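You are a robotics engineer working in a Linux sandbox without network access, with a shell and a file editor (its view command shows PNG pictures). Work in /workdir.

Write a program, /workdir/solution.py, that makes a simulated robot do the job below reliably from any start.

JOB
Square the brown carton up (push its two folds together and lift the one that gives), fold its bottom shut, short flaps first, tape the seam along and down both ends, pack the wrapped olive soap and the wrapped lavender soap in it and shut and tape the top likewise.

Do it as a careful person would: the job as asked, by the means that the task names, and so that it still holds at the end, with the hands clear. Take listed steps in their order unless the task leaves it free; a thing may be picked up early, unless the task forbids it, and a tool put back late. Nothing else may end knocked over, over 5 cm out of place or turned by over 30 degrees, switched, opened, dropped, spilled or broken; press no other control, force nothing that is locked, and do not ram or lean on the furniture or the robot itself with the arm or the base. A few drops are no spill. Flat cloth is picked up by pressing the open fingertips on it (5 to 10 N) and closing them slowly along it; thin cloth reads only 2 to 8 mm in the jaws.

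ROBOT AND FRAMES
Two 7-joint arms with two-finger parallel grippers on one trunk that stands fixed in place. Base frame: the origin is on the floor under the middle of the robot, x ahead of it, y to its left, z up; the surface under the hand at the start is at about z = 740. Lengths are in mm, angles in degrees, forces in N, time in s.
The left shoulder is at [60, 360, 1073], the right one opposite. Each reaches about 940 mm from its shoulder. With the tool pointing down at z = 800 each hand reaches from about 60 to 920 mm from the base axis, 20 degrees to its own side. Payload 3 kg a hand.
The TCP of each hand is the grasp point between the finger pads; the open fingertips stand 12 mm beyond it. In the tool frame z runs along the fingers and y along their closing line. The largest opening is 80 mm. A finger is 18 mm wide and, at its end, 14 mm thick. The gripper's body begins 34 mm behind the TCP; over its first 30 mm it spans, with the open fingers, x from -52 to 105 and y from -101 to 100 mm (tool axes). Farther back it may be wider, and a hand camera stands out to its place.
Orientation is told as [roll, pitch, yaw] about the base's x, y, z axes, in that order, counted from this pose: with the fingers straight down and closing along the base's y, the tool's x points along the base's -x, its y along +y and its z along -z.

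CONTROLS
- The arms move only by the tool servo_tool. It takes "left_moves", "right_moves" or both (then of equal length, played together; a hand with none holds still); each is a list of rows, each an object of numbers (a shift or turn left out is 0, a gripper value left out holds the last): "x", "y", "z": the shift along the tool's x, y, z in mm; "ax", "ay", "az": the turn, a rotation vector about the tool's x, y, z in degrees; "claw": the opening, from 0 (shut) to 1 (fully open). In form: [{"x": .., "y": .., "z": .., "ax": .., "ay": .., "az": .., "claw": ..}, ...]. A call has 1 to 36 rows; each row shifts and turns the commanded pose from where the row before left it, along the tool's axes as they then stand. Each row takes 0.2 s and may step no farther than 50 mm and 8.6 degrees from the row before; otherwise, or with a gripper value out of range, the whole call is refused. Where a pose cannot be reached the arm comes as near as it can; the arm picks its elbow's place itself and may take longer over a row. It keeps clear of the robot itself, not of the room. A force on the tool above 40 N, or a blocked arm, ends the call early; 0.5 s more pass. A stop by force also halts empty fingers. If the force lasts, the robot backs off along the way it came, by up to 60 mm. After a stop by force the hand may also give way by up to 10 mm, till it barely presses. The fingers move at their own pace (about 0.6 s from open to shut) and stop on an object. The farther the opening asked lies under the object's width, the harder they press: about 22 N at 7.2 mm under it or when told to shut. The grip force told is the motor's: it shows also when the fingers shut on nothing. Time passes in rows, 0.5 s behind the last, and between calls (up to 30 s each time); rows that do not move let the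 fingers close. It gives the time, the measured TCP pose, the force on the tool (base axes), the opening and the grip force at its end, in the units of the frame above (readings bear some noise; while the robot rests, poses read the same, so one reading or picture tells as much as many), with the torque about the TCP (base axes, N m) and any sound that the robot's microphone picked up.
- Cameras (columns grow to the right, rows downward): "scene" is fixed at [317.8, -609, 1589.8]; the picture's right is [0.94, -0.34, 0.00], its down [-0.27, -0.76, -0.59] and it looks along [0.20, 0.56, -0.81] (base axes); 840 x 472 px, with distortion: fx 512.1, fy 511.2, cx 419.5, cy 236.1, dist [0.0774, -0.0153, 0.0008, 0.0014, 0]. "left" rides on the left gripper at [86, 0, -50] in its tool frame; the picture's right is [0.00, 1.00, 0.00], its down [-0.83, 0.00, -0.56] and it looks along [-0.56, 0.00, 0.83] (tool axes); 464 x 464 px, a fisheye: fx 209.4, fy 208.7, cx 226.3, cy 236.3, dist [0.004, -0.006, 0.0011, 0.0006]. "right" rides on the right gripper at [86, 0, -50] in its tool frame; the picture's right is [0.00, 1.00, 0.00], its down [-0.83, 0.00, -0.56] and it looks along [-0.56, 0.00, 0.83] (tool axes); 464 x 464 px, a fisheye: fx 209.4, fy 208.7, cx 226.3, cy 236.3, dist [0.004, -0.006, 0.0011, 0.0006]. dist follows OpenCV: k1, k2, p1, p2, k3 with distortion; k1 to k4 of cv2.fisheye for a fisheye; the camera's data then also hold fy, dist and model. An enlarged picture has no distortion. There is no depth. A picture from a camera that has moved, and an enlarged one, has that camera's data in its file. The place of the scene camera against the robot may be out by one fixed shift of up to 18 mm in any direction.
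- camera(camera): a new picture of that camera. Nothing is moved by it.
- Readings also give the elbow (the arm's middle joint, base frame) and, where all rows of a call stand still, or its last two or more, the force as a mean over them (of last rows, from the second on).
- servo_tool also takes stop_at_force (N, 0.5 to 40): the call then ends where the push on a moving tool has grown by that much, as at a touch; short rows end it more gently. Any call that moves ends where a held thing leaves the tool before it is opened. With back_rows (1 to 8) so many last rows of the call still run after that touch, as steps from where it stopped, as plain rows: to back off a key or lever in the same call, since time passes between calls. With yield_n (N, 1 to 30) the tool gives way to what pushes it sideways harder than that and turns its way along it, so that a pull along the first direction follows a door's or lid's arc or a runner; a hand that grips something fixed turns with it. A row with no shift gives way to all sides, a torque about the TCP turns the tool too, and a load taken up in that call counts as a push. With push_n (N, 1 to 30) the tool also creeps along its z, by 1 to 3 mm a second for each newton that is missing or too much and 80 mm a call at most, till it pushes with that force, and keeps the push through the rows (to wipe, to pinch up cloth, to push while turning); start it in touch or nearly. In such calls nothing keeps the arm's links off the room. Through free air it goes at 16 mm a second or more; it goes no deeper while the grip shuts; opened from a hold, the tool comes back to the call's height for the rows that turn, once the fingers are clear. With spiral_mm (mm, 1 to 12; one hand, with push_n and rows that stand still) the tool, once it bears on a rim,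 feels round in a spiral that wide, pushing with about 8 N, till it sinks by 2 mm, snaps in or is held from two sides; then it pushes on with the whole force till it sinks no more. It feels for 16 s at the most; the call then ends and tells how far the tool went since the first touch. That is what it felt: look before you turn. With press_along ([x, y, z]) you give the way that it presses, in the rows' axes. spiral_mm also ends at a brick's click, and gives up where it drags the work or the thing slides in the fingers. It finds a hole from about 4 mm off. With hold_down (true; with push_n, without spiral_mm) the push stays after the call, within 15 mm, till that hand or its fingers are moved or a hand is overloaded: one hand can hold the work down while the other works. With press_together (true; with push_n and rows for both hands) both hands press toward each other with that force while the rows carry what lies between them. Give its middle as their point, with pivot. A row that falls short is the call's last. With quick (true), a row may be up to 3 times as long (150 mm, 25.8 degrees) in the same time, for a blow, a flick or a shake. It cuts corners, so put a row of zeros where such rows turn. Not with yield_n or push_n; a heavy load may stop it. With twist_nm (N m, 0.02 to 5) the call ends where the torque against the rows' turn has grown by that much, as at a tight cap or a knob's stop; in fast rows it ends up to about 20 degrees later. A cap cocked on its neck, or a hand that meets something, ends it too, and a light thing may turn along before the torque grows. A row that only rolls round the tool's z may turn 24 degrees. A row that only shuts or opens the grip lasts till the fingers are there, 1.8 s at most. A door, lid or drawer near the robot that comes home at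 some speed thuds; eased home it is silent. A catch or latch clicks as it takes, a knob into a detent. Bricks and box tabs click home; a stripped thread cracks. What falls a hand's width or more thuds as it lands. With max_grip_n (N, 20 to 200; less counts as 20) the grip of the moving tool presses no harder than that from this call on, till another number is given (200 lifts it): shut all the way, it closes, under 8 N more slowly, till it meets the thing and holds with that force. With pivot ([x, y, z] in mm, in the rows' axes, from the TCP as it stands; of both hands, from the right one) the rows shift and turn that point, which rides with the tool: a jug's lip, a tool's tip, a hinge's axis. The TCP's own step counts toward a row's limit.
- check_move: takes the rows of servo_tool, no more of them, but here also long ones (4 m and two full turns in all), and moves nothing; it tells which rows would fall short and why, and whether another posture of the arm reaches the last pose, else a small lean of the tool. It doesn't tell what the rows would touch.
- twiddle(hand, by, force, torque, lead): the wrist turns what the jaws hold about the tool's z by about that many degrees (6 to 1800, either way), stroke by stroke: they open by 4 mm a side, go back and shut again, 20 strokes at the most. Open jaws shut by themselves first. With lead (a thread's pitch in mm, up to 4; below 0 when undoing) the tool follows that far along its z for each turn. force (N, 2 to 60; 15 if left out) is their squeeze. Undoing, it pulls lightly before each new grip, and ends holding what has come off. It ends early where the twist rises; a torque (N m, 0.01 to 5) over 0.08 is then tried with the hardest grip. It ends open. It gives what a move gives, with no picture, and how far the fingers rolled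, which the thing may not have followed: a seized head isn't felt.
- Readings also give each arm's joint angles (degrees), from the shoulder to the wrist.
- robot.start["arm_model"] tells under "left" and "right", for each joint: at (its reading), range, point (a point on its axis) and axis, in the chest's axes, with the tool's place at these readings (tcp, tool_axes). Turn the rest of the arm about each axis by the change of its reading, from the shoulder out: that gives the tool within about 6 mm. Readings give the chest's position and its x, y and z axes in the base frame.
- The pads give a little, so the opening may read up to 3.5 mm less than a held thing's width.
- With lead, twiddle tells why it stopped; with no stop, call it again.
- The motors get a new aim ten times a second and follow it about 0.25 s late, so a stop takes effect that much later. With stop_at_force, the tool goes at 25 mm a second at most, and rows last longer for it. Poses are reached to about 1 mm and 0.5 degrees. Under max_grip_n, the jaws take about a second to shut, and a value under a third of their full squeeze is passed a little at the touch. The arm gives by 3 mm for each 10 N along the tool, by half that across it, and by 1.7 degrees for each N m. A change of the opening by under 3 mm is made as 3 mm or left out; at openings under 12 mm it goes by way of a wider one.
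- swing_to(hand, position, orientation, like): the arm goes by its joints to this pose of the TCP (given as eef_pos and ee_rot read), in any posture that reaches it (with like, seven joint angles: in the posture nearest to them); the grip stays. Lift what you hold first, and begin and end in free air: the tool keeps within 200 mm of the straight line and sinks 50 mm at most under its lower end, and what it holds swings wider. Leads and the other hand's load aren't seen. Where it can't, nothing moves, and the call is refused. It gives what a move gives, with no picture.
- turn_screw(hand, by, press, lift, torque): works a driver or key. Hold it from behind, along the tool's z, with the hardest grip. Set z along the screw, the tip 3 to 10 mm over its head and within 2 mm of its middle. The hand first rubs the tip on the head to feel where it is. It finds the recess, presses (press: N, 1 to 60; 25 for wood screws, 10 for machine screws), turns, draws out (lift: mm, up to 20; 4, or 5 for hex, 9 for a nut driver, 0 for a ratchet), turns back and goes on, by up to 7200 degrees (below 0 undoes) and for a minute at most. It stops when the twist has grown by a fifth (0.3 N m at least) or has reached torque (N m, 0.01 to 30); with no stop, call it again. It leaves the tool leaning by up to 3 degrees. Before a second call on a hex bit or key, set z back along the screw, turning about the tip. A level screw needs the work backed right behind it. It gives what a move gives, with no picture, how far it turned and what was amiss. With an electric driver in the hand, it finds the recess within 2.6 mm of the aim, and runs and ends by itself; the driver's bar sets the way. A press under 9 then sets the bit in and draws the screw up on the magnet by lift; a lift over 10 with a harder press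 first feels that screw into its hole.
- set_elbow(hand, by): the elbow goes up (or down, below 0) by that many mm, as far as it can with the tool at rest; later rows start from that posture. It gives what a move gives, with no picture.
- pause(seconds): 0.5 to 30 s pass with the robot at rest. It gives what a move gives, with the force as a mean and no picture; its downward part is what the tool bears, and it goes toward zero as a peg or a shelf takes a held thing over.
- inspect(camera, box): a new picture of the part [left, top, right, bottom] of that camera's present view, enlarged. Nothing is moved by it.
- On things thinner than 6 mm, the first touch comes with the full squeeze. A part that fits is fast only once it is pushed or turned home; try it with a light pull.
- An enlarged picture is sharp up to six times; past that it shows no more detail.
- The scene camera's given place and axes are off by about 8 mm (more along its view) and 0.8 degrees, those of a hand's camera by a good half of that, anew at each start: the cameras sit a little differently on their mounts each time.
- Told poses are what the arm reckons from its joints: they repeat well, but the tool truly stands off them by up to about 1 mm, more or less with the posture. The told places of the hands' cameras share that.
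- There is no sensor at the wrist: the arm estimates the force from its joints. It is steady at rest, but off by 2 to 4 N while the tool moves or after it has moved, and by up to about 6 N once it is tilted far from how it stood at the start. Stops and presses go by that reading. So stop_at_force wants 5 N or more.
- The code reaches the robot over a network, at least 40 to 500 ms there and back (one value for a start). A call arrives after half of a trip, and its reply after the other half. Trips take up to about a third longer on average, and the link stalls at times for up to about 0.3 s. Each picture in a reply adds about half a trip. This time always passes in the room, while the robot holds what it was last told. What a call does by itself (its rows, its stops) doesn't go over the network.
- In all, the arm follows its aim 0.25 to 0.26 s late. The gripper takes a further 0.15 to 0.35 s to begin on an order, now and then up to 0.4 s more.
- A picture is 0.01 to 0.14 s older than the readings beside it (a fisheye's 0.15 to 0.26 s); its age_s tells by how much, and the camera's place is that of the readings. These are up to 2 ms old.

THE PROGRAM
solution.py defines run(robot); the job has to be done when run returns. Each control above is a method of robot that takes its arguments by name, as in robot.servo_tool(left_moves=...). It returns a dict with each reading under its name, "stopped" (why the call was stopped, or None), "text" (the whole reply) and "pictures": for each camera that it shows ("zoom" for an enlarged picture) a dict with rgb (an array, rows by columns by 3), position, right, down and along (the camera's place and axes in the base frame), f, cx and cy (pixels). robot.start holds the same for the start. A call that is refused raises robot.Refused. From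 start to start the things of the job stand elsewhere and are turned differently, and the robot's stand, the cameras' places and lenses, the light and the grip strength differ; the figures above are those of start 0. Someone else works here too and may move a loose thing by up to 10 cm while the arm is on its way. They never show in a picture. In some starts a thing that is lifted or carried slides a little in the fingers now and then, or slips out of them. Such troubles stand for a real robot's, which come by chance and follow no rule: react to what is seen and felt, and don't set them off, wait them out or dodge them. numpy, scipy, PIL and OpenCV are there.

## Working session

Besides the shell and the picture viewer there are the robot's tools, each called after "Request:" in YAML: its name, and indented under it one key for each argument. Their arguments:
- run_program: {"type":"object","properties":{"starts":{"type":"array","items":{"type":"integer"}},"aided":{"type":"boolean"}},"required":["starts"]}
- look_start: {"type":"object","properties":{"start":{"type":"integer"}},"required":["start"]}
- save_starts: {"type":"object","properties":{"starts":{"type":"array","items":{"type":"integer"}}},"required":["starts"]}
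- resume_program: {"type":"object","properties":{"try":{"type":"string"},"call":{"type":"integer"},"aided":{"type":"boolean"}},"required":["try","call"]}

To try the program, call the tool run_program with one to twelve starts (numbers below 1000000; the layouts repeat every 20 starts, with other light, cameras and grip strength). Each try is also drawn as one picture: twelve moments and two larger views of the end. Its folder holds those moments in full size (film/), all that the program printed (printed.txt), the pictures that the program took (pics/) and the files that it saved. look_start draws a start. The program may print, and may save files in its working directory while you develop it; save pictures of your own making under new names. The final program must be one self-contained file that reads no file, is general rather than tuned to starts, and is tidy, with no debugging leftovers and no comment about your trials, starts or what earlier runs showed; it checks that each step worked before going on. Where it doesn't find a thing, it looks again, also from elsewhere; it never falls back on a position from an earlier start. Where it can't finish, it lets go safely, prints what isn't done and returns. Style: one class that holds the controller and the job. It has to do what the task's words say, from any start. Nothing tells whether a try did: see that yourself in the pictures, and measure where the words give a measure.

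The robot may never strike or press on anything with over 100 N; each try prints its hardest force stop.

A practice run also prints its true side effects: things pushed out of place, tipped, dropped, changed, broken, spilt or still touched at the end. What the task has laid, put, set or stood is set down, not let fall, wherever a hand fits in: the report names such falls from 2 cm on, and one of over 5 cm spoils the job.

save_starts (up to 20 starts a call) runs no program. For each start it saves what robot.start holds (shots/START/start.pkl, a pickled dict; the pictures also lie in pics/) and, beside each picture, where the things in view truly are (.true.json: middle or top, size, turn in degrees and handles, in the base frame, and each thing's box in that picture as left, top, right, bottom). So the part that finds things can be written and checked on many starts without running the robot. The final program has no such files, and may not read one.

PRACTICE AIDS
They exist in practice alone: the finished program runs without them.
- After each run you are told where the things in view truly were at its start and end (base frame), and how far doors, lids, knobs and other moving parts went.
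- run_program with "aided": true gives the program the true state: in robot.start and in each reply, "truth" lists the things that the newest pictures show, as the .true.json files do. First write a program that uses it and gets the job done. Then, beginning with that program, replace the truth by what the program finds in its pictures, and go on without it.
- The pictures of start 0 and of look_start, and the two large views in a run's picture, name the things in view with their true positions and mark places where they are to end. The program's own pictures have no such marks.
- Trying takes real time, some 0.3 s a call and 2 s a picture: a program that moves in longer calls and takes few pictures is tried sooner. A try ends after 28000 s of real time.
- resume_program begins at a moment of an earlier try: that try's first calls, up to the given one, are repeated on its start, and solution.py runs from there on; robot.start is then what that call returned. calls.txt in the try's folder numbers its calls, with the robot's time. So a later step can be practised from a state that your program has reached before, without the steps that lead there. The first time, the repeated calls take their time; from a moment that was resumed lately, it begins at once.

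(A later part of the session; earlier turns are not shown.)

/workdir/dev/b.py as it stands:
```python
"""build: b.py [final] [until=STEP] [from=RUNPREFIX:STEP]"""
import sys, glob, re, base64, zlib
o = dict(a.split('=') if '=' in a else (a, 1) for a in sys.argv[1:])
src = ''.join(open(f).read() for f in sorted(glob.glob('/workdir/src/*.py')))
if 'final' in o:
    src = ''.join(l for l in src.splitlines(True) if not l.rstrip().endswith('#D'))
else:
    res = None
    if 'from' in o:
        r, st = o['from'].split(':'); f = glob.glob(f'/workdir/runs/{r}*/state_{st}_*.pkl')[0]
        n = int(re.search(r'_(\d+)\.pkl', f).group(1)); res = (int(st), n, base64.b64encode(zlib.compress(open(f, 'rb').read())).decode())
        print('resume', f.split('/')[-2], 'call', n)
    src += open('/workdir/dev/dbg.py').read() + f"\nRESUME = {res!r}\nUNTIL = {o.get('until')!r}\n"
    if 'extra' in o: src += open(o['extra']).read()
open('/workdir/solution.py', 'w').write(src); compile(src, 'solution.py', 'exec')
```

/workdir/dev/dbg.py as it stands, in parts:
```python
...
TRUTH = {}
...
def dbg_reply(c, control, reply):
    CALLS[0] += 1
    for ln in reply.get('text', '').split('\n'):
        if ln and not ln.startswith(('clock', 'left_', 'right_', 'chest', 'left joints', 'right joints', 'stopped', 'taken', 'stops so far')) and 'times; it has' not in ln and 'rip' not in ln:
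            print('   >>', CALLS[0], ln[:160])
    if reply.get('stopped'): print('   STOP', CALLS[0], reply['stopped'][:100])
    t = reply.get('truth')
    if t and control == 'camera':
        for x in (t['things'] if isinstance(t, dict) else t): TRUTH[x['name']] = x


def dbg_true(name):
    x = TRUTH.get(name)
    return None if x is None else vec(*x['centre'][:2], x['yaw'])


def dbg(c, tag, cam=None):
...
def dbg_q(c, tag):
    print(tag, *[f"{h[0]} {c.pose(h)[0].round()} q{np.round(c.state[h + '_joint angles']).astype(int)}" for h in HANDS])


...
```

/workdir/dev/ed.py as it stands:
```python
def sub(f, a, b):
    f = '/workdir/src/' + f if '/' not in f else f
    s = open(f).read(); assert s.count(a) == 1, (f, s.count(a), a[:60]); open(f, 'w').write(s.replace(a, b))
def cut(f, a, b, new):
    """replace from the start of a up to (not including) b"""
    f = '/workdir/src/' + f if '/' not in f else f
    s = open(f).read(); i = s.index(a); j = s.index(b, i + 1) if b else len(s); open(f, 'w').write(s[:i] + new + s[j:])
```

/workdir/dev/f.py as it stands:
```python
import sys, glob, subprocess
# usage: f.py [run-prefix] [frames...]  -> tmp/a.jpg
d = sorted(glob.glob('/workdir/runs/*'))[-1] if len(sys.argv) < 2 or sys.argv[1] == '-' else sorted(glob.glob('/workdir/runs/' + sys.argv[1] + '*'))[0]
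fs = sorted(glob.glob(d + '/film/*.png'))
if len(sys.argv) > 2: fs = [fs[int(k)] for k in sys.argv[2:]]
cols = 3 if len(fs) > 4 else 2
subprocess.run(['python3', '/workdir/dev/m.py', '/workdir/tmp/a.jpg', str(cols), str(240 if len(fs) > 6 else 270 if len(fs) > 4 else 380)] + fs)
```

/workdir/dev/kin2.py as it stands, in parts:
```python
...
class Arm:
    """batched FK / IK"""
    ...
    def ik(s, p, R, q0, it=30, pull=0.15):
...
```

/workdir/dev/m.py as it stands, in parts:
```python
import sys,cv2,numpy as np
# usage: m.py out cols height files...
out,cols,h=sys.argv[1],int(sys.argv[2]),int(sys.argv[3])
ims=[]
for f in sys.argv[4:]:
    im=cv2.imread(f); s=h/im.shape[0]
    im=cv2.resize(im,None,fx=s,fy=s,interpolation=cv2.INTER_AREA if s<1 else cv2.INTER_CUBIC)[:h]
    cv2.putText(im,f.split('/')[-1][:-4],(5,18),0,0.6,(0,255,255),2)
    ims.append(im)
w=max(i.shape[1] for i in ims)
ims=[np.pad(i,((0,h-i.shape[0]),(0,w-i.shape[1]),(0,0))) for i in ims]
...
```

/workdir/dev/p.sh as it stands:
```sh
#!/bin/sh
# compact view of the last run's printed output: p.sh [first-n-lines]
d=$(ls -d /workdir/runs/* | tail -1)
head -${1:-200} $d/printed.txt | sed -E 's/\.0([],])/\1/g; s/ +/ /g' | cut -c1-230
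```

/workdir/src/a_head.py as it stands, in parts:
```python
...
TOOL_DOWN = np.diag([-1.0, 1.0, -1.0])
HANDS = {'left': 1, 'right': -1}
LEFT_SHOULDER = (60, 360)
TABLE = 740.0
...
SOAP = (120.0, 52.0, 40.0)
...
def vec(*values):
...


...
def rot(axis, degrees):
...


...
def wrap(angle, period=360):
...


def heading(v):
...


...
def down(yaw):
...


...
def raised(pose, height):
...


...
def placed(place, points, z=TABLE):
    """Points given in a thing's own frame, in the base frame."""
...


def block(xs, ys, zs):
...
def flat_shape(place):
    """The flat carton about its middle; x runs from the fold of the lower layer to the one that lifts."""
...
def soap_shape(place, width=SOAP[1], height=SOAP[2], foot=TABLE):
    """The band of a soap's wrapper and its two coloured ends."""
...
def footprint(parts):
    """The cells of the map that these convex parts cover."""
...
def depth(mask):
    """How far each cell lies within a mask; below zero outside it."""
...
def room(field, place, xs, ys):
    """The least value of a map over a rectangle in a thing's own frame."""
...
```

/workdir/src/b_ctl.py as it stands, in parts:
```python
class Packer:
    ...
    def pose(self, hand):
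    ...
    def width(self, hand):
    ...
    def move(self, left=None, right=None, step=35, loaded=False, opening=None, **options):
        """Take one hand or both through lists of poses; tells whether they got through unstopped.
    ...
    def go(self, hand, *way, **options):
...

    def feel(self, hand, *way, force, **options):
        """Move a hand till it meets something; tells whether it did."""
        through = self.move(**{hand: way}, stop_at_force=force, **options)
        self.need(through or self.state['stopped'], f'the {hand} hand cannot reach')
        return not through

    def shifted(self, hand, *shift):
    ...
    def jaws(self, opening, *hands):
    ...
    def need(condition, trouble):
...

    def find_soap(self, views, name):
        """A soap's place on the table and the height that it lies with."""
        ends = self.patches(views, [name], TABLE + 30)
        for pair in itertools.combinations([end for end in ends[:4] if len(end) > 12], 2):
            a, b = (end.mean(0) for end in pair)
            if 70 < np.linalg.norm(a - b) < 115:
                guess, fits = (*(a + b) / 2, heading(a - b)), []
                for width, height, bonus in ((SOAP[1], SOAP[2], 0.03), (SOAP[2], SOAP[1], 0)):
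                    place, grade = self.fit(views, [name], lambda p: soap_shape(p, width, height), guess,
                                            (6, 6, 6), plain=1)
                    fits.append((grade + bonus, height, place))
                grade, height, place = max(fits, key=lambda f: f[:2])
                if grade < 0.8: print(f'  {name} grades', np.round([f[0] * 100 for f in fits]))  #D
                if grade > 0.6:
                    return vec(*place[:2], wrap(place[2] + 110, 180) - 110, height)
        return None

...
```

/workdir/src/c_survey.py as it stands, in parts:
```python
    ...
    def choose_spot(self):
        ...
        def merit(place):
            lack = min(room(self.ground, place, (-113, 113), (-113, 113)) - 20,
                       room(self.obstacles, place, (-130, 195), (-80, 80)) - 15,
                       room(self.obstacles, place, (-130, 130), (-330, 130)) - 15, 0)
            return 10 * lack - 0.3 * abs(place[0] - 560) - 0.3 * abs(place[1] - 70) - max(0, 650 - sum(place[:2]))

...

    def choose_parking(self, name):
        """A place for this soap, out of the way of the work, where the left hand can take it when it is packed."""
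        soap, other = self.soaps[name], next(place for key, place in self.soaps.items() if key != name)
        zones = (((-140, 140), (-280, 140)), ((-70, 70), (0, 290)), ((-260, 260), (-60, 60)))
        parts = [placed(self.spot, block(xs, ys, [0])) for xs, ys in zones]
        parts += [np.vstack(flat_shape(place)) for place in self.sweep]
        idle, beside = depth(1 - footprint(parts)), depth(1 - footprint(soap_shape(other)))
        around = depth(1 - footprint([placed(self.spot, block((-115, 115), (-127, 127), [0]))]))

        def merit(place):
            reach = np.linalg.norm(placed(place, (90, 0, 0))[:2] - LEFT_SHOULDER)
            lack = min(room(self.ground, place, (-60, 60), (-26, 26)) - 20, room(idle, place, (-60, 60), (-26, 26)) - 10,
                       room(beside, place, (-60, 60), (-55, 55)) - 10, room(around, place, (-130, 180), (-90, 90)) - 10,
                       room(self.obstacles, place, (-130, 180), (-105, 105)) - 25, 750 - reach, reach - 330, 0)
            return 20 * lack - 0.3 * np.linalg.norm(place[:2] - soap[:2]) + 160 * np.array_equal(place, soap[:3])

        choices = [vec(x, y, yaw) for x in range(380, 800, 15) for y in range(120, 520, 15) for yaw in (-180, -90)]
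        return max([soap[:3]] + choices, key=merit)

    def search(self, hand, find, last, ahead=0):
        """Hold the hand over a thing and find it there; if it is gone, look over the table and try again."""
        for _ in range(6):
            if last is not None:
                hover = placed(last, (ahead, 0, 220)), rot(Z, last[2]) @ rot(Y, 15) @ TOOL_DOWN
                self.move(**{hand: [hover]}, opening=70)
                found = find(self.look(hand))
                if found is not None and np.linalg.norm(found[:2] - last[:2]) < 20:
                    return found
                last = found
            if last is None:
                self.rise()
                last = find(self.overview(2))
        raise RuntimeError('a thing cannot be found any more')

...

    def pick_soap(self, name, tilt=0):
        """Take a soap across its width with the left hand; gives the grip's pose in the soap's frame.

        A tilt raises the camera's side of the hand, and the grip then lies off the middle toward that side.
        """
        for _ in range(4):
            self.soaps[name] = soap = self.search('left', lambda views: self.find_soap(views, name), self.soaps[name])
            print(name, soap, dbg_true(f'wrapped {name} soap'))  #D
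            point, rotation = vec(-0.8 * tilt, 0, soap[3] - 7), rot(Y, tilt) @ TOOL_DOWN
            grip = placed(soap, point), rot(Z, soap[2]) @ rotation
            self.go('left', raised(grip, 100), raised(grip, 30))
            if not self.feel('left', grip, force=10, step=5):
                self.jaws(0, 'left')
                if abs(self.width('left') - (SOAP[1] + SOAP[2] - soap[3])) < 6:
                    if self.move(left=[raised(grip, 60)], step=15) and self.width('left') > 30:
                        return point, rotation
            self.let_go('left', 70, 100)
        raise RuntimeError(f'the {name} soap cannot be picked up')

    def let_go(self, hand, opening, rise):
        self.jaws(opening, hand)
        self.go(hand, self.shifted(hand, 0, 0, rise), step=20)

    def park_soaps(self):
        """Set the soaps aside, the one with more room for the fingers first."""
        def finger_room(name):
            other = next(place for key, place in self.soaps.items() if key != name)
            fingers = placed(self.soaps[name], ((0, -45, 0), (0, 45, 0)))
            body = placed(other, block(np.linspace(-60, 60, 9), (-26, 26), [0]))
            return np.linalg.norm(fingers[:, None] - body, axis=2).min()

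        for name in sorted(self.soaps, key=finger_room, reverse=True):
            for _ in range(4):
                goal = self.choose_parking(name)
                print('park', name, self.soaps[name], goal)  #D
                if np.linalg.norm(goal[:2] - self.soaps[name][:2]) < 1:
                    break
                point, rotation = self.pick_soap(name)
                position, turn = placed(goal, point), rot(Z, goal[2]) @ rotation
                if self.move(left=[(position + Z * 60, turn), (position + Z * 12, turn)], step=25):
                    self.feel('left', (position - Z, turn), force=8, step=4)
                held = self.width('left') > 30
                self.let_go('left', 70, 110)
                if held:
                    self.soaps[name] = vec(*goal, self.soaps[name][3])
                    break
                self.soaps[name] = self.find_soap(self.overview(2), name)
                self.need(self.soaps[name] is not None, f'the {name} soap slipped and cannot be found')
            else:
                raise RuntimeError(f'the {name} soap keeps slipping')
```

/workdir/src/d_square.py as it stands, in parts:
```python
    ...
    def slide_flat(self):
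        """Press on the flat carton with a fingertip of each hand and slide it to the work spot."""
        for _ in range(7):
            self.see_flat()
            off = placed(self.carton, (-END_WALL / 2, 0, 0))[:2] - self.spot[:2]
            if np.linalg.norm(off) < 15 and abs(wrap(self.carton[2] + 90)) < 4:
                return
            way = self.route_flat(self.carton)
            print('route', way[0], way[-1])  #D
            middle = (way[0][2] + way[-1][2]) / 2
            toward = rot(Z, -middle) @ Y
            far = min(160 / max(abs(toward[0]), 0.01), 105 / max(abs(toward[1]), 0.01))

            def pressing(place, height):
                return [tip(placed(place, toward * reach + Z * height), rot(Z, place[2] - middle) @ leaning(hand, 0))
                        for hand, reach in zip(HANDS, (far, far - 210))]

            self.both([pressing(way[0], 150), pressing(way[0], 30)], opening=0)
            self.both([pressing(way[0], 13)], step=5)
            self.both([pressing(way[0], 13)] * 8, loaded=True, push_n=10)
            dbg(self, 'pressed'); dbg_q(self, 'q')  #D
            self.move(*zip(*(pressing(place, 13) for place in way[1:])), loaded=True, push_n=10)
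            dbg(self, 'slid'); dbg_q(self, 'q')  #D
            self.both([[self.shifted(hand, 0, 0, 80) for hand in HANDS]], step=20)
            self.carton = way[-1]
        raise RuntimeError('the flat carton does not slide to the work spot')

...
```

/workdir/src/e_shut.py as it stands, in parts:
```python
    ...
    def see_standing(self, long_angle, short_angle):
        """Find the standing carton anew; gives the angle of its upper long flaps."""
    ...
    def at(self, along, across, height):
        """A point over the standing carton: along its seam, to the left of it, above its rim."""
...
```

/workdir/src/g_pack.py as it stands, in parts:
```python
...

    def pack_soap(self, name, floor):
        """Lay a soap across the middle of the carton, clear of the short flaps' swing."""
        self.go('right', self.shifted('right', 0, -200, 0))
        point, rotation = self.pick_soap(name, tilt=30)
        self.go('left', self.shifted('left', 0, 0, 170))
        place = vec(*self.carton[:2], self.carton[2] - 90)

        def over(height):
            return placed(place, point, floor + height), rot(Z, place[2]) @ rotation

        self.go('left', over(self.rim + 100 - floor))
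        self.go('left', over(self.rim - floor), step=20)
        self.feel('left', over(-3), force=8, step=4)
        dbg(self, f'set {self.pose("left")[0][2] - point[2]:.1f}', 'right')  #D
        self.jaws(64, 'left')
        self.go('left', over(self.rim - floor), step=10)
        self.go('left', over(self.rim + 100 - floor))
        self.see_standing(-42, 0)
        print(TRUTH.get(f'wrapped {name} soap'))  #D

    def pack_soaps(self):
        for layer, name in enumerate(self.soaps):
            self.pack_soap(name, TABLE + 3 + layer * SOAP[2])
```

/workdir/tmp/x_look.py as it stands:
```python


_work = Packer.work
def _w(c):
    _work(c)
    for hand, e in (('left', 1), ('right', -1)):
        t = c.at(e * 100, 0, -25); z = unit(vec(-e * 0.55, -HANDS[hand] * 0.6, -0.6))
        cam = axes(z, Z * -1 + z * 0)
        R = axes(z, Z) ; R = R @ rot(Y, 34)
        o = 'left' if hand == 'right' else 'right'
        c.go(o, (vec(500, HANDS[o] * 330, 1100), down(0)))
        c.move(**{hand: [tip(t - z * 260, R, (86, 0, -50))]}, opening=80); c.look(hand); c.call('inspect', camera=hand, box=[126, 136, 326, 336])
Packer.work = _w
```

```bash
cd /workdir; cat tmp/t4.py; python3 - <<'EOF'
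exec(open('dev/ed.py').read())
sub('c_survey.py', """            reach = np.linalg.norm(placed(place, (90, 0, 0))[:2] - LEFT_SHOULDER)
""", """            wrist = placed(place, (150, 0, 0))[:2]
            reach = np.linalg.norm(wrist - LEFT_SHOULDER)
""")
sub('c_survey.py', "- 25, 750 - reach, reach - 330, 0)", "- 25,\n                       720 - reach, reach - 330, wrist[1] - self.spot[1] - 190, 0)")
sub('c_survey.py', "for y in range(120, 520, 15) for yaw in (-180, -90)]", "for y in range(200, 520, 15)\n                   for yaw in (-180, -135, -90, -30)]")
sub('d_square.py', """                return
            way = self""", """                self.sweep = []
                return
            way = self""")
sub('g_pack.py', "    def pack_soaps(self):\n", "    def pack_soaps(self):\n        self.sweep = []  #D\n        self.park_soaps()\n")
EOF
python3 tmp/t4.py
```

```text
exec(open('/workdir/dev/off.py').read())
import os
ims=[]
for s in map(int, sys.argv[1:]):
    d={}
    for f in glob.glob(f'/workdir/shots/{s}/pics/*.true.json'):
        t=json.load(open(f)); t=t['things'] if isinstance(t,dict) else t
        d.update({x['name']:x for x in t if 'centre' in x})
    if not all(k in d for k in ('brown carton','red tape gun','leaflet')): continue
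    P=lambda n: vec(*d[n]['centre'][:2], d[n]['yaw'])
    c,_=load_run('034'); g=P('red tape gun'); k=P('brown carton'); c.carton=vec(*placed(k,(75,0,0))[:2],k[2])
    c.soaps={n: vec(*P(f'wrapped {n} soap')[:2], wrap(P(f'wrapped {n} soap')[2]+110,180)-110, 40) for n in ('olive','lavender')}
    top=((MAP_X[:,None]>=g[0]-245)&(MAP_Y[None,:]<=g[1]+1010)).astype(np.uint8)
    L=placed(P('leaflet'),block((-165,165),(-100,300),[0]))
    c.ground, c.obstacles = depth(top), depth(1-footprint([L]+gun_shape(g)))
    t0=time.time(); c.spot=c.choose_spot(); c.sweep=[c.carton]
    for _ in range(3): c.sweep+=list(c.route_flat(c.sweep[-1]))
    for n in c.soaps: c.soaps[n]=vec(*c.choose_parking(n),40)
    print(s, c.spot, c.soaps, round(time.time()-t0,1))
```

```bash
cd /workdir; sed -i 's/for n in c.soaps: c.soaps\[n\]=vec(\*c.choose_parking(n),40)/for n in c.soaps: c.soaps[n]=vec(*c.choose_parking(n),40); M.append(round(c.last_merit))/; s/t0=time.time();/t0=time.time(); M=[];/; s/print(s, c.spot/print(s, "front", g[0]-245, "left", g[1]+1010, M, c.spot/' tmp/t4.py; python3 - <<'EOF'
exec(open('/workdir/dev/ed.py').read())
sub('c_survey.py', "        return max([soap[:3]] + choices, key=merit)", "        self.last_merit = max(map(merit, choices))  #D\n        return max([soap[:3]] + choices, key=merit)")
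EOF
python3 tmp/t4.py $(seq 0 19)
```

```text
5 front 344.0 left 524.0 [-62, -53] [560.  90.   0.] {'olive': array([ 545.,  425., -180.,   40.]), 'lavender': array([ 710.,  320., -180.,   40.])} 3.1
8 front 244.0 left 374.0 [-216, -842] [550. 100.   0.] {'olive': array([ 695.,  335., -180.,   40.]), 'lavender': array([ 665.,  290., -180.,   40.])} 3.4
12 front 344.0 left 424.0 [-138, -553] [560.  90.   0.] {'olive': array([ 710.,  320., -180.,   40.]), 'lavender': array([ 635.,  395., -180.,   40.])} 3.3
17 front 344.0 left 474.0 [-91, -96] [560.  90.   0.] {'olive': array([ 710.,  320., -180.,   40.]), 'lavender': array([ 620.,  425., -180.,   40.])} 3.1
19 front 244.0 left 524.0 [-64, -117] [470. 180.   0.] {'olive': array([ 620.,  410., -180.,   40.]), 'lavender': array([ 755.,  410., -180.,   40.])} 3.1
```

```bash
cd /workdir; python3 - <<'EOF'
exec(open('dev/ed.py').read())
sub('b_ctl.py', '''    def find_soap(self, views, name):
        """A soap's place on the table and the height that it lies with."""
''', '''    def find_soap(self, views, name, yaw=-90):
        """A soap's place on the table, its yaw counted nearest to the one given, and the height that it lies with."""
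''')
sub('b_ctl.py', "wrap(place[2] + 110, 180) - 110, height)", "yaw + wrap(place[2] - yaw, 180), height)")
cut('c_survey.py', "    def choose_parking", "    def search", '''    def choose_parking(self, name):
        """A place for this soap, out of the way of the work, where the left hand can take it when it is packed."""
        soap = self.soaps[name][:3]
        others = [part for key, place in self.soaps.items() if key != name for part in soap_shape(place)]
        zones = (((-140, 140), (-280, 140)), ((-70, 70), (0, 290)), ((-260, 260), (-60, 60)))
        parts = [placed(self.spot, block(xs, ys, [0])) for xs, ys in zones]
        parts += [np.vstack(flat_shape(place)) for place in self.sweep]
        idle, beside = depth(1 - footprint(parts)), depth(1 - footprint(others))
        around = depth(1 - footprint([placed(self.spot, block((-115, 115), (-127, 127), [0]))]))

        def merit(place):
            wrist = placed(place, (150, 0, 0))[:2]
            reach = np.linalg.norm(wrist - LEFT_SHOULDER)
            lack = min(room(self.ground, place, (-60, 60), (-26, 26)) - 12, room(idle, place, (-60, 60), (-26, 26)) - 10,
                       room(beside, place, (-60, 60), (-55, 55)) - 10, room(around, place, (-130, 180), (-90, 90)) - 10,
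                       room(self.obstacles, place, (-130, 180), (-105, 105)) - 25,
                       720 - reach, reach - 330, wrist[1] - self.spot[1] - 190, 0)
            return 20 * lack - 0.3 * np.linalg.norm(place[:2] - soap[:2]) + 160 * np.array_equal(place[:2], soap[:2])

        choices = [vec(x, y, yaw) for x in range(320, 800, 15) for y in range(200, 520, 10) for yaw in (-180, -90, 0)]
        self.last_merit = max(map(merit, choices))  #D
        choices += [soap + (0, 0, turn) for turn in (-180, 0, 180) if -200 < soap[2] + turn < 20]
        return max(choices, key=merit)

''')
cut('c_survey.py', "    def pick_soap", "    def let_go", '''    def see_soap(self, name):
        last = self.soaps[name]
        self.soaps[name] = self.search('left', lambda views: self.find_soap(views, name, np.clip(last[2], -110, -70)), last)
        print(name, self.soaps[name], dbg_true(f'wrapped {name} soap'))  #D

    def soap_grip(self, name, place, tilt, foot=TABLE):
        """The left hand across the soap's width. A tilt raises the camera's side, and the grip lies toward that side."""
        return placed(place, (-0.8 * tilt, 0, self.soaps[name][3] - 7), foot), rot(Z, place[2]) @ rot(Y, tilt) @ TOOL_DOWN

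    def pick_soap(self, name, tilt):
        """Take a soap up from where it was last seen; tells whether the hand holds it."""
        soap = self.soaps[name]
        grip = self.soap_grip(name, soap, tilt)
        self.go('left', raised(grip, 100), raised(grip, 30), opening=70)
        if not self.feel('left', grip, force=10, step=5):
            self.jaws(0, 'left')
            if abs(self.width('left') - (SOAP[1] + SOAP[2] - soap[3])) < 6:
                if self.move(left=[raised(grip, 60)], step=15) and self.width('left') > 30:
                    return True
        self.let_go('left', 70, 100)
        return False

''')
cut('c_survey.py', "    def park_soaps", None, '''    def park_soap(self, name):
        """Move a soap aside unless it lies well; the hand ends over it."""
        for _ in range(6):
            self.see_soap(name)
            soap, goal = self.soaps[name], self.choose_parking(name)
            print('park', name, soap, goal)  #D
            if np.array_equal(goal[:2], soap[:2]):
                if goal[2] != soap[2]:
                    self.go('left', (self.pose('left')[0], down((goal[2] + soap[2]) / 2)))
                soap[:3] = goal
                return
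            if self.pick_soap(name, 0):
                grip = self.soap_grip(name, goal + (0, 0, 180 * round((soap[2] - goal[2]) / 180)), 0)
                if self.move(left=[raised(grip, 60), raised(grip, 12)], step=25):
                    self.feel('left', raised(grip, -1), force=8, step=4)
                if self.width('left') > 30:
                    soap[:3] = goal
                self.let_go('left', 70, 110)
        raise RuntimeError(f'the {name} soap cannot be set aside')

    def park_soaps(self):
        """Set the soaps aside, the one with more room for the fingers first."""
        def finger_room(name):
            other = next(place for key, place in self.soaps.items() if key != name)
            fingers = placed(self.soaps[name], ((0, -45, 0), (0, 45, 0)))
            body = placed(other, block(np.linspace(-60, 60, 9), (-26, 26), [0]))
            return np.linalg.norm(fingers[:, None] - body, axis=2).min()

        for name in sorted(self.soaps, key=finger_room, reverse=True):
            self.park_soap(name)

''')
EOF
tail -5 src/c_survey.py; head -3 src/d_square.py
```

```text
            return np.linalg.norm(fingers[:, None] - body, axis=2).min()

        for name in sorted(self.soaps, key=finger_room, reverse=True):
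            self.park_soap(name)

    # ---- squaring the carton up ----

    def see_flat(self):
```

```bash
cd /workdir; python3 - <<'EOF'
exec(open('dev/ed.py').read())
sub('b_ctl.py', '''    def feel(self, hand''', '''    def swing(self, hand, pose, **options):
        """Move a hand whose fingers point down, turning it the way round that its wrist allows."""
        position, rotation = self.pose(hand)
        middle = -60 * HANDS[hand]
        yaw = middle + np.mean([wrap(heading(-turn[:, 0]) - middle) for turn in (rotation, pose[1])])
        return self.move(**{hand: [((position + pose[0]) / 2, down(yaw)), pose]}, **options)

    def feel(self, hand''')
sub('c_survey.py', "self.move(**{hand: [hover]}, opening=70)", "self.swing(hand, hover, opening=70)")
sub('c_survey.py', "        self.go('left', raised(grip, 100), raised(grip, 30), opening=70)\n", "        self.swing('left', raised(grip, 150), opening=70)\n        self.go('left', raised(grip, 30))\n")
sub('c_survey.py', """                if goal[2] != soap[2]:
                    self.go('left', (self.pose('left')[0], down((goal[2] + soap[2]) / 2)))
""", "")
sub('c_survey.py', """                grip = self.soap_grip(name, goal + (0, 0, 180 * round((soap[2] - goal[2]) / 180)), 0)
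                if self.move(left=[raised(grip, 60), raised(grip, 12)], step=25):
                    self.feel('left', raised(grip, -1), force=8, step=4)
""", """                grip = self.soap_grip(name, goal, 0)
                if self.swing('left', raised(grip, 60), step=25) and self.move(left=[raised(grip, 12)], step=15):
                    self.feel('left', raised(grip, -1), force=8, step=4)
""")
cut('g_pack.py', "    def pack_soap(self", None, '''    def pack_soap(self, name, floor):
        """Lay a soap across the middle of the carton, clear of the short flaps' swing."""
        def over(height):
            return self.soap_grip(name, self.carton - (0, 0, 90), 30, height)

        for _ in range(4):
            self.go('right', self.shifted('right', 0, -200, 0))
            self.park_soap(name)
            if self.pick_soap(name, 30):
                break
        self.go('left', self.shifted('left', 0, 20, 170))
        self.go('left', over(self.rim + 100))
        self.go('left', over(self.rim), step=20)
        self.feel('left', over(floor - 3), force=8, step=4)
        dbg(self, f'set {self.pose("left")[0][2] - over(0)[0][2]:.1f}', 'right')  #D
        self.jaws(64, 'left')
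        self.go('left', over(self.rim), step=10)
        self.go('left', over(self.rim + 100))
        self.see_standing(-42, 0)
        print(TRUTH.get(f'wrapped {name} soap'))  #D
        self.soaps[name][:3] = self.carton - (0, 0, 90)

    def pack_soaps(self):
        self.sweep = []  #D
        for layer, name in enumerate(self.soaps):
            self.pack_soap(name, TABLE + 3 + layer * SOAP[2])

''')
sub('c_survey.py', "lack = min(room(self.ground, place, (-113, 113), (-113, 113)) - 20,", "lack = min(room(self.ground, place, (-113, 113), (-113, 250)) - 20,")
EOF
python3 tmp/t4.py 5 8 12 17 19; python3 dev/b.py from=041:12 extra=tmp/x_look.py
```

```text
5 front 344.0 left 524.0 [-37, -53] [560.  90.   0.] {'olive': array([410., 320.,   0.,  40.]), 'lavender': array([ 710.,  320., -180.,   40.])} 3.3
8 front 244.0 left 374.0 [-82, -97] [550. 100.   0.] {'olive': array([335., 330.,   0.,  40.]), 'lavender': array([ 695.,  330., -180.,   40.])} 3.3
12 front 344.0 left 424.0 [-111, -93] [560.  90.   0.] {'olive': array([410., 320.,   0.,  40.]), 'lavender': array([ 710.,  320., -180.,   40.])} 3.4
17 front 344.0 left 474.0 [-68, -70] [560.  90.   0.] {'olive': array([410., 320.,   0.,  40.]), 'lavender': array([ 710.,  320., -180.,   40.])} 3.3
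19 front 244.0 left 524.0 [-64, -80] [470. 180.   0.] {'olive': array([ 620.,  410., -180.,   40.]), 'lavender': array([320., 410.,   0.,  40.])} 3.3
resume 041_start0 call 188
```

```bash
cd /workdir; cat > tmp/k4.py <<'EOF'
exec(open('/workdir/dev/off.py').read()); exec(open('/workdir/dev/kin2.py').read())
A = Arm('left')
for x in (460, 410, 380, 350, 320):
    for z, t in ((960, 15), (773, 0), (833, 0), (773, 30), (950, 30)):
        q, e, P = A.ik(vec((x, 330, z)), (rot(Z, 0) @ rot(Y, t) @ TOOL_DOWN)[None], A.at[None], it=60, pull=0.03)
        print(x, z, t, q[0].round(), e.round(1), P[0, 3].round())
EOF
python3 tmp/k4.py
```

```text
460 960 15 [  3.  -8.   0. 143.   1.  60.   3.] [0.] [ 100.  357. 1397.]
460 773 0 [  4.  18.   1. 154.  -1.   8.   5.] [0.] [ 235.  349. 1348.]
460 833 0 [  4.   6.   0. 156.  -0.  18.   4.] [0.] [ 174.  352. 1379.]
460 773 30 [  3.  25.   0. 133.   2.  52.   2.] [0.] [ 270.  348. 1323.]
460 950 30 [  3.   3.   1. 132.   2.  75.   3.] [0.] [ 157.  354. 1385.]
410 960 15 [  4. -16.   0. 152.   1.  59.   4.] [0.] [  52.  360. 1399.]
410 773 0 [  4.  14.   0. 162.  -1.   3.   6.] [0.] [ 218.  348. 1359.]
410 833 0 [  5.   0.   0. 165.   0.  15.   5.] [0.] [ 142.  353. 1389.]
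410 773 30 [  3.  21.   1. 143.   3.  47.   2.] [0.] [ 248.  348. 1340.]
410 950 30 [  3.  -5.   1. 142.   2.  73.   3.] [0.] [ 114.  356. 1395.]
380 960 15 [  4. -22.   0. 157.   2.  60.   4.] [0.] [  21.  363. 1397.]
380 773 0 [  5.  12.   0. 167.  -2.   0.   7.] [0.] [ 208.  348. 1364.]
380 833 0 [  5.  -4.   0. 170.   0.  14.   5.] [0.] [ 122.  354. 1394.]
380 773 30 [  4.  18.   1. 148.   3.  44.   2.] [0.] [ 234.  348. 1349.]
380 950 30 [  3. -10.   1. 147.   2.  73.   3.] [0.] [  86.  357. 1398.]
350 960 15 [  5. -28.   0. 162.   2.  61.   4.] [0.] [ -13.  366. 1391.]
350 773 0 [  6.  11.  -1. 172.  -2.  -3.   7.] [0.] [ 200.  347. 1368.]
350 833 0 [  6.  -8.   0. 174.   0.  13.   6.] [13.6] [  99.  356. 1397.]
350 773 30 [  4.  15.   1. 154.   3.  41.   2.] [0.] [ 221.  347. 1356.]
350 950 30 [  4. -15.   1. 152.   3.  73.   3.] [0.] [  57.  359. 1399.]
320 960 15 [  5. -34.   0. 167.   2.  63.   5.] [0.] [ -49.  370. 1381.]
320 773 0 [  7.   9.  -1. 174.  -2.  -6.   8.] [33.6] [ 192.  345. 1371.]
320 833 0 [  6. -14.   1. 174.   1.  13.   6.] [81.3] [  65.  358. 1399.]
320 773 30 [  5.  13.   1. 159.   4.  39.   2.] [0.] [ 209.  347. 1363.]
320 950 30 [  4. -21.   1. 158.   3.  73.   3.] [0.] [  26.  362. 1398.]
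```

```bash
cd /workdir; python3 - <<'EOF'
exec(open('dev/ed.py').read())
sub('c_survey.py', """            reach = np.linalg.norm(wrist - LEFT_SHOULDER)
""", """            reach = np.linalg.norm(vec(place[:2], wrist) - LEFT_SHOULDER, axis=1)
""")
sub('c_survey.py', "720 - reach, reach - 330,", "740 - reach.max(), reach.min() - 325,")
sub('c_survey.py', "((-70, 70), (0, 290))", "((-55, 55), (0, 290))")
sub('c_survey.py', "for x in range(320, 800, 15)", "for x in range(380, 800, 15)")
EOF
python3 tmp/t4.py 5 8 12 17 19; python3 dev/b.py from=041:12 extra=tmp/x_look.py
```

```text
5 front 344.0 left 524.0 [-34, -53] [560.  90.   0.] {'olive': array([425., 320.,   0.,  40.]), 'lavender': array([ 695.,  320., -180.,   40.])} 2.8
8 front 244.0 left 374.0 [-84, -94] [550. 100.   0.] {'olive': array([395., 330.,   0.,  40.]), 'lavender': array([ 680.,  330., -180.,   40.])} 2.8
12 front 344.0 left 424.0 [-111, -92] [560.  90.   0.] {'olive': array([425., 320.,   0.,  40.]), 'lavender': array([ 695.,  320., -180.,   40.])} 2.8
17 front 344.0 left 474.0 [-66, -68] [560.  90.   0.] {'olive': array([425., 320.,   0.,  40.]), 'lavender': array([ 695.,  320., -180.,   40.])} 2.8
19 front 244.0 left 524.0 [-63, -114] [470. 180.   0.] {'olive': array([ 605.,  410., -180.,   40.]), 'lavender': array([ 740.,  410., -180.,   40.])} 2.8
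resume 041_start0 call 188
```

Request:
resume_program:
  try: "041_start0"
  call: 188
  aided: true

```text
start 0: the program crashed; ended at 454 s after 21 calls; force stops 4, the hardest at 54 N; side effects: parcel olive was dropped, not set down; wrapped olive soap was let fall 9 cm into its place; picture: runs/043_start0/film.png
truly, at the start (base frame, mm): brown carton middle [425.0, -111.0, 742.0], turned -85.0 degrees; wrapped olive soap middle [424.0, 80.0, 760.0], turned 91.0 degrees; brown carton inside top [381.0, -115.0, 818.0], turned -85.0 degrees; wrapped lavender soap middle [569.0, 51.0, 760.0], turned -17.0 degrees; brown carton back top flap middle [528.0, -252.0, 751.0], turned to 0.0 degrees (shut 90.0, open 0.0); brown carton right top flap middle [527.0, -287.0, 744.0], turned to -0.0 degrees (shut 90.0, open 0.0); brown carton back wall middle [439.0, -260.0, 751.0], turned to 178.0 degrees (shut 90.0, open 0.0); brown carton right wall middle [442.0, -295.0, 744.0], turned to 2.0 degrees (shut 90.0, open 0.0); brown carton front top flap middle [514.0, -102.0, 742.0], turned to 0.0 degrees (shut 90.0, open 0.0); brown carton left top flap middle [507.0, -68.0, 748.0], turned to 0.0 degrees (shut 90.0, open 0.0); brown carton back bottom flap middle [351.0, -268.0, 751.0], turned to 0.0 degrees (shut 90.0, open 0.0); brown carton left wall middle [422.0, -76.0, 748.0], turned to 2.0 degrees (shut 90.0, open 0.0); brown carton right bottom flap middle [358.0, -303.0, 744.0], turned to -0.0 degrees (shut 90.0, open 0.0); brown carton front bottom flap middle [337.0, -119.0, 742.0], turned to 0.0 degrees (shut 90.0, open 0.0); brown carton left bottom flap middle [338.0, -83.0, 748.0], turned to 0.0 degrees (shut 90.0, open 0.0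); leaflet middle [916.0, -199.0, 873.0], turned -92.0 degrees
truly, at the end (base frame, mm): brown carton middle [475.0, -128.0, 853.0], turned 68.0 degrees; wrapped olive soap middle [548.0, 92.0, 760.0], turned 91.0 degrees; brown carton inside top [546.0, -74.0, 857.0], turned 68.0 degrees; wrapped lavender soap middle [785.0, 273.0, 760.0], turned 91.0 degrees; brown carton left wall middle [503.0, -61.0, 965.0], turned to 87.4 degrees (shut 90.0, open 0.0); brown carton left bottom flap middle [547.0, -80.0, 927.0], turned to 88.7 degrees (shut 90.0, open 0.0); brown carton left top flap middle [424.0, -29.0, 965.0], turned to 0.0 degrees (shut 90.0, open 0.0); brown carton back bottom flap middle [591.0, -42.0, 852.0], turned to 52.3 degrees (shut 90.0, open 0.0); brown carton front bottom flap middle [557.0, -132.0, 855.0], turned to 46.0 degrees (shut 90.0, open 0.0); brown carton back wall middle [534.0, 14.0, 854.0], turned to 92.6 degrees (shut 90.0, open 0.0); brown carton back top flap middle [452.0, 47.0, 854.0], turned to 1.4 degrees (shut 90.0, open 0.0); brown carton front top flap middle [393.0, -94.0, 853.0], turned to 0.4 degrees (shut 90.0, open 0.0); brown carton right bottom flap middle [549.0, -70.0, 780.0], turned to 90.7 degrees (shut 90.0, open 0.0); brown carton right wall middle [507.0, -52.0, 742.0], turned to 87.4 degrees (shut 90.0, open 0.0)
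truly, parts that move: brown carton back top flap turns from 90 (shut) to 0 (open) degrees: 0 at the start, -0.5 to 1.7 on the way, 1.4 at the end; brown carton right top flap turns from 90 (shut) to 0 (open) degrees: -0 at the start, -0 to 3.8 on the way, 1.2 at the end; brown carton back wall turns from 90 (shut) to 0 (open) degrees: 178 at the start, 90.1 to 178 on the way, 92.6 at the end; brown carton right wall turns from 90 (shut) to 0 (open) degrees: 2 at the start, 2 to 87.4 on the way, 87.4 at the end; brown carton front top flap turns from 90 (shut) to 0 (open) degrees: 0 at the start, 0 to 3.6 on the way, 0.4 at the end; brown carton left top flap turns from 90 (shut) to 0 (open) degrees: 0 at the start, 0 to 0 on the way, 0 at the end; brown carton back bottom flap turns from 90 (shut) to 0 (open) degrees: 0 at the start, 0 to 90.3 on the way, 52.3 at the end; brown carton left wall turns from 90 (shut) to 0 (open) degrees: 2 at the start, 2 to 89.9 on the way, 87.4 at the end
olive [ 710.6  404.3 -180.2   40. ] [712. 406.   0.]
park olive [ 710.6  404.3 -180.2   40. ] [ 710.6  404.3 -180.2]
   STOP 201 stopped in row 5 (left hand): the force on the tool changed by as much as was asked; the commanded p
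[201|443s] set 831.9 C [475.0, -128.0, 853.0] y68.0 t87 Wnan b:89,91,46,52 t:0,1,0,1 FL [ 2.  1. -2.] FR [ 1.  0. -2.]
   >> 203 heard: thud
[209] standing [483.9 -42.1  33.  -42.8  14.1] 0.62 err [-21.1  14.4 -35. ] W87 b:89,91,46,52 t:0,1,0,1
Traceback (most recent call last):
  File "solution.py", line 1009, in run
    Packer(robot).work()
    ~~~~~~~~~~~~~~~~~~^^
  File "solution.py", line 1126, in _w
    _work(c)
    ~~~~~^^^
  File "solution.py", line 1004, in work
    step()
    ~~~~^^
  File "solution.py", line 995, in pack_soaps
    self.pack_soap(name, TABLE + 3 + layer * SOAP[2])
    ~~~~~~~~~~~~~~^^^^^^^^^^^^^^^^^^^^^^^^^^^^^^^^^^^
  File "solution.py", line 988, in pack_soap
    self.see_standing(-42, 0)
    ~~~~~~~~~~~~~~~~~^^^^^^^^
  File "solution.py", line 769, in see_standing
    self.need(grade > 0.7, 'the carton does not stand as it should')
    ~~~~~~~~~^^^^^^^^^^^^^^^^^^^^^^^^^^^^^^^^^^^^^^^^^^^^^^^^^^^^^^^
  File "solution.py", line 320, in need
    raise RuntimeError(trouble)
RuntimeError: the carton does not stand as it should
```

```bash
cd /workdir; sh dev/p.sh; python3 dev/f.py -
```

```text
olive [ 710.6 404.3 -180.2 40. ] [712. 406. 0.]
park olive [ 710.6 404.3 -180.2 40. ] [ 710.6 404.3 -180.2]
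 STOP 201 stopped in row 5 (left hand): the force on the tool changed by as much as was asked; the commanded p
[201|443s] set 831.9 C [475, -128, 853] y68.0 t87 Wnan b:89,91,46,52 t:0,1,0,1 FL [ 2. 1. -2.] FR [ 1. 0. -2.]
 >> 203 heard: thud
[209] standing [483.9 -42.1 33. -42.8 14.1] 0.62 err [-21.1 14.4 -35. ] W87 b:89,91,46,52 t:0,1,0,1
Traceback (most recent call last):
 File "solution.py", line 1009, in run
 Packer(robot).work()
 ~~~~~~~~~~~~~~~~~~^^
 File "solution.py", line 1126, in _w
 _work(c)
 ~~~~~^^^
 File "solution.py", line 1004, in work
 step()
 ~~~~^^
 File "solution.py", line 995, in pack_soaps
 self.pack_soap(name, TABLE + 3 + layer * SOAP[2])
 ~~~~~~~~~~~~~~^^^^^^^^^^^^^^^^^^^^^^^^^^^^^^^^^^^
 File "solution.py", line 988, in pack_soap
 self.see_standing(-42, 0)
 ~~~~~~~~~~~~~~~~~^^^^^^^^
 File "solution.py", line 769, in see_standing
 self.need(grade > 0.7, 'the carton does not stand as it should')
 ~~~~~~~~~^^^^^^^^^^^^^^^^^^^^^^^^^^^^^^^^^^^^^^^^^^^^^^^^^^^^^^^
 File "solution.py", line 320, in need
 raise RuntimeError(trouble)
RuntimeError: the carton does not stand as it should
```

```bash
cd /workdir; python3 - <<'EOF'
exec(open('dev/ed.py').read())
sub('g_pack.py', "        self.jaws(64, 'left')\n", "        self.need(self.pose('left')[0][2] < over(floor + 10)[0][2], 'the soap does not go down')\n        self.jaws(64, 'left')\n")
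sub('/workdir/dev/dbg.py', "'times; it has' not in ln and 'rip' not in ln", "'times; it has' not in ln and 'hardest press' not in ln and not ln.endswith('heard: rip')")
s = open('tmp/x_look.py').read()
s = s.replace("    _work(c)\n", "    try: _work(c)\n    except RuntimeError as e:\n        import traceback; print('FAILED', e, [f.name for f in traceback.extract_tb(e.__traceback__)][2:]); dbg_q(c, 'q'); print('\\n' * 400); return\n    print('\\n' * 400)\n").replace("'\\n' * 400", "'.' * 3000")
open('tmp/x_look.py', 'w').write(s)
EOF
python3 dev/b.py extra=tmp/x_look.py
```

```text
(no output)
```

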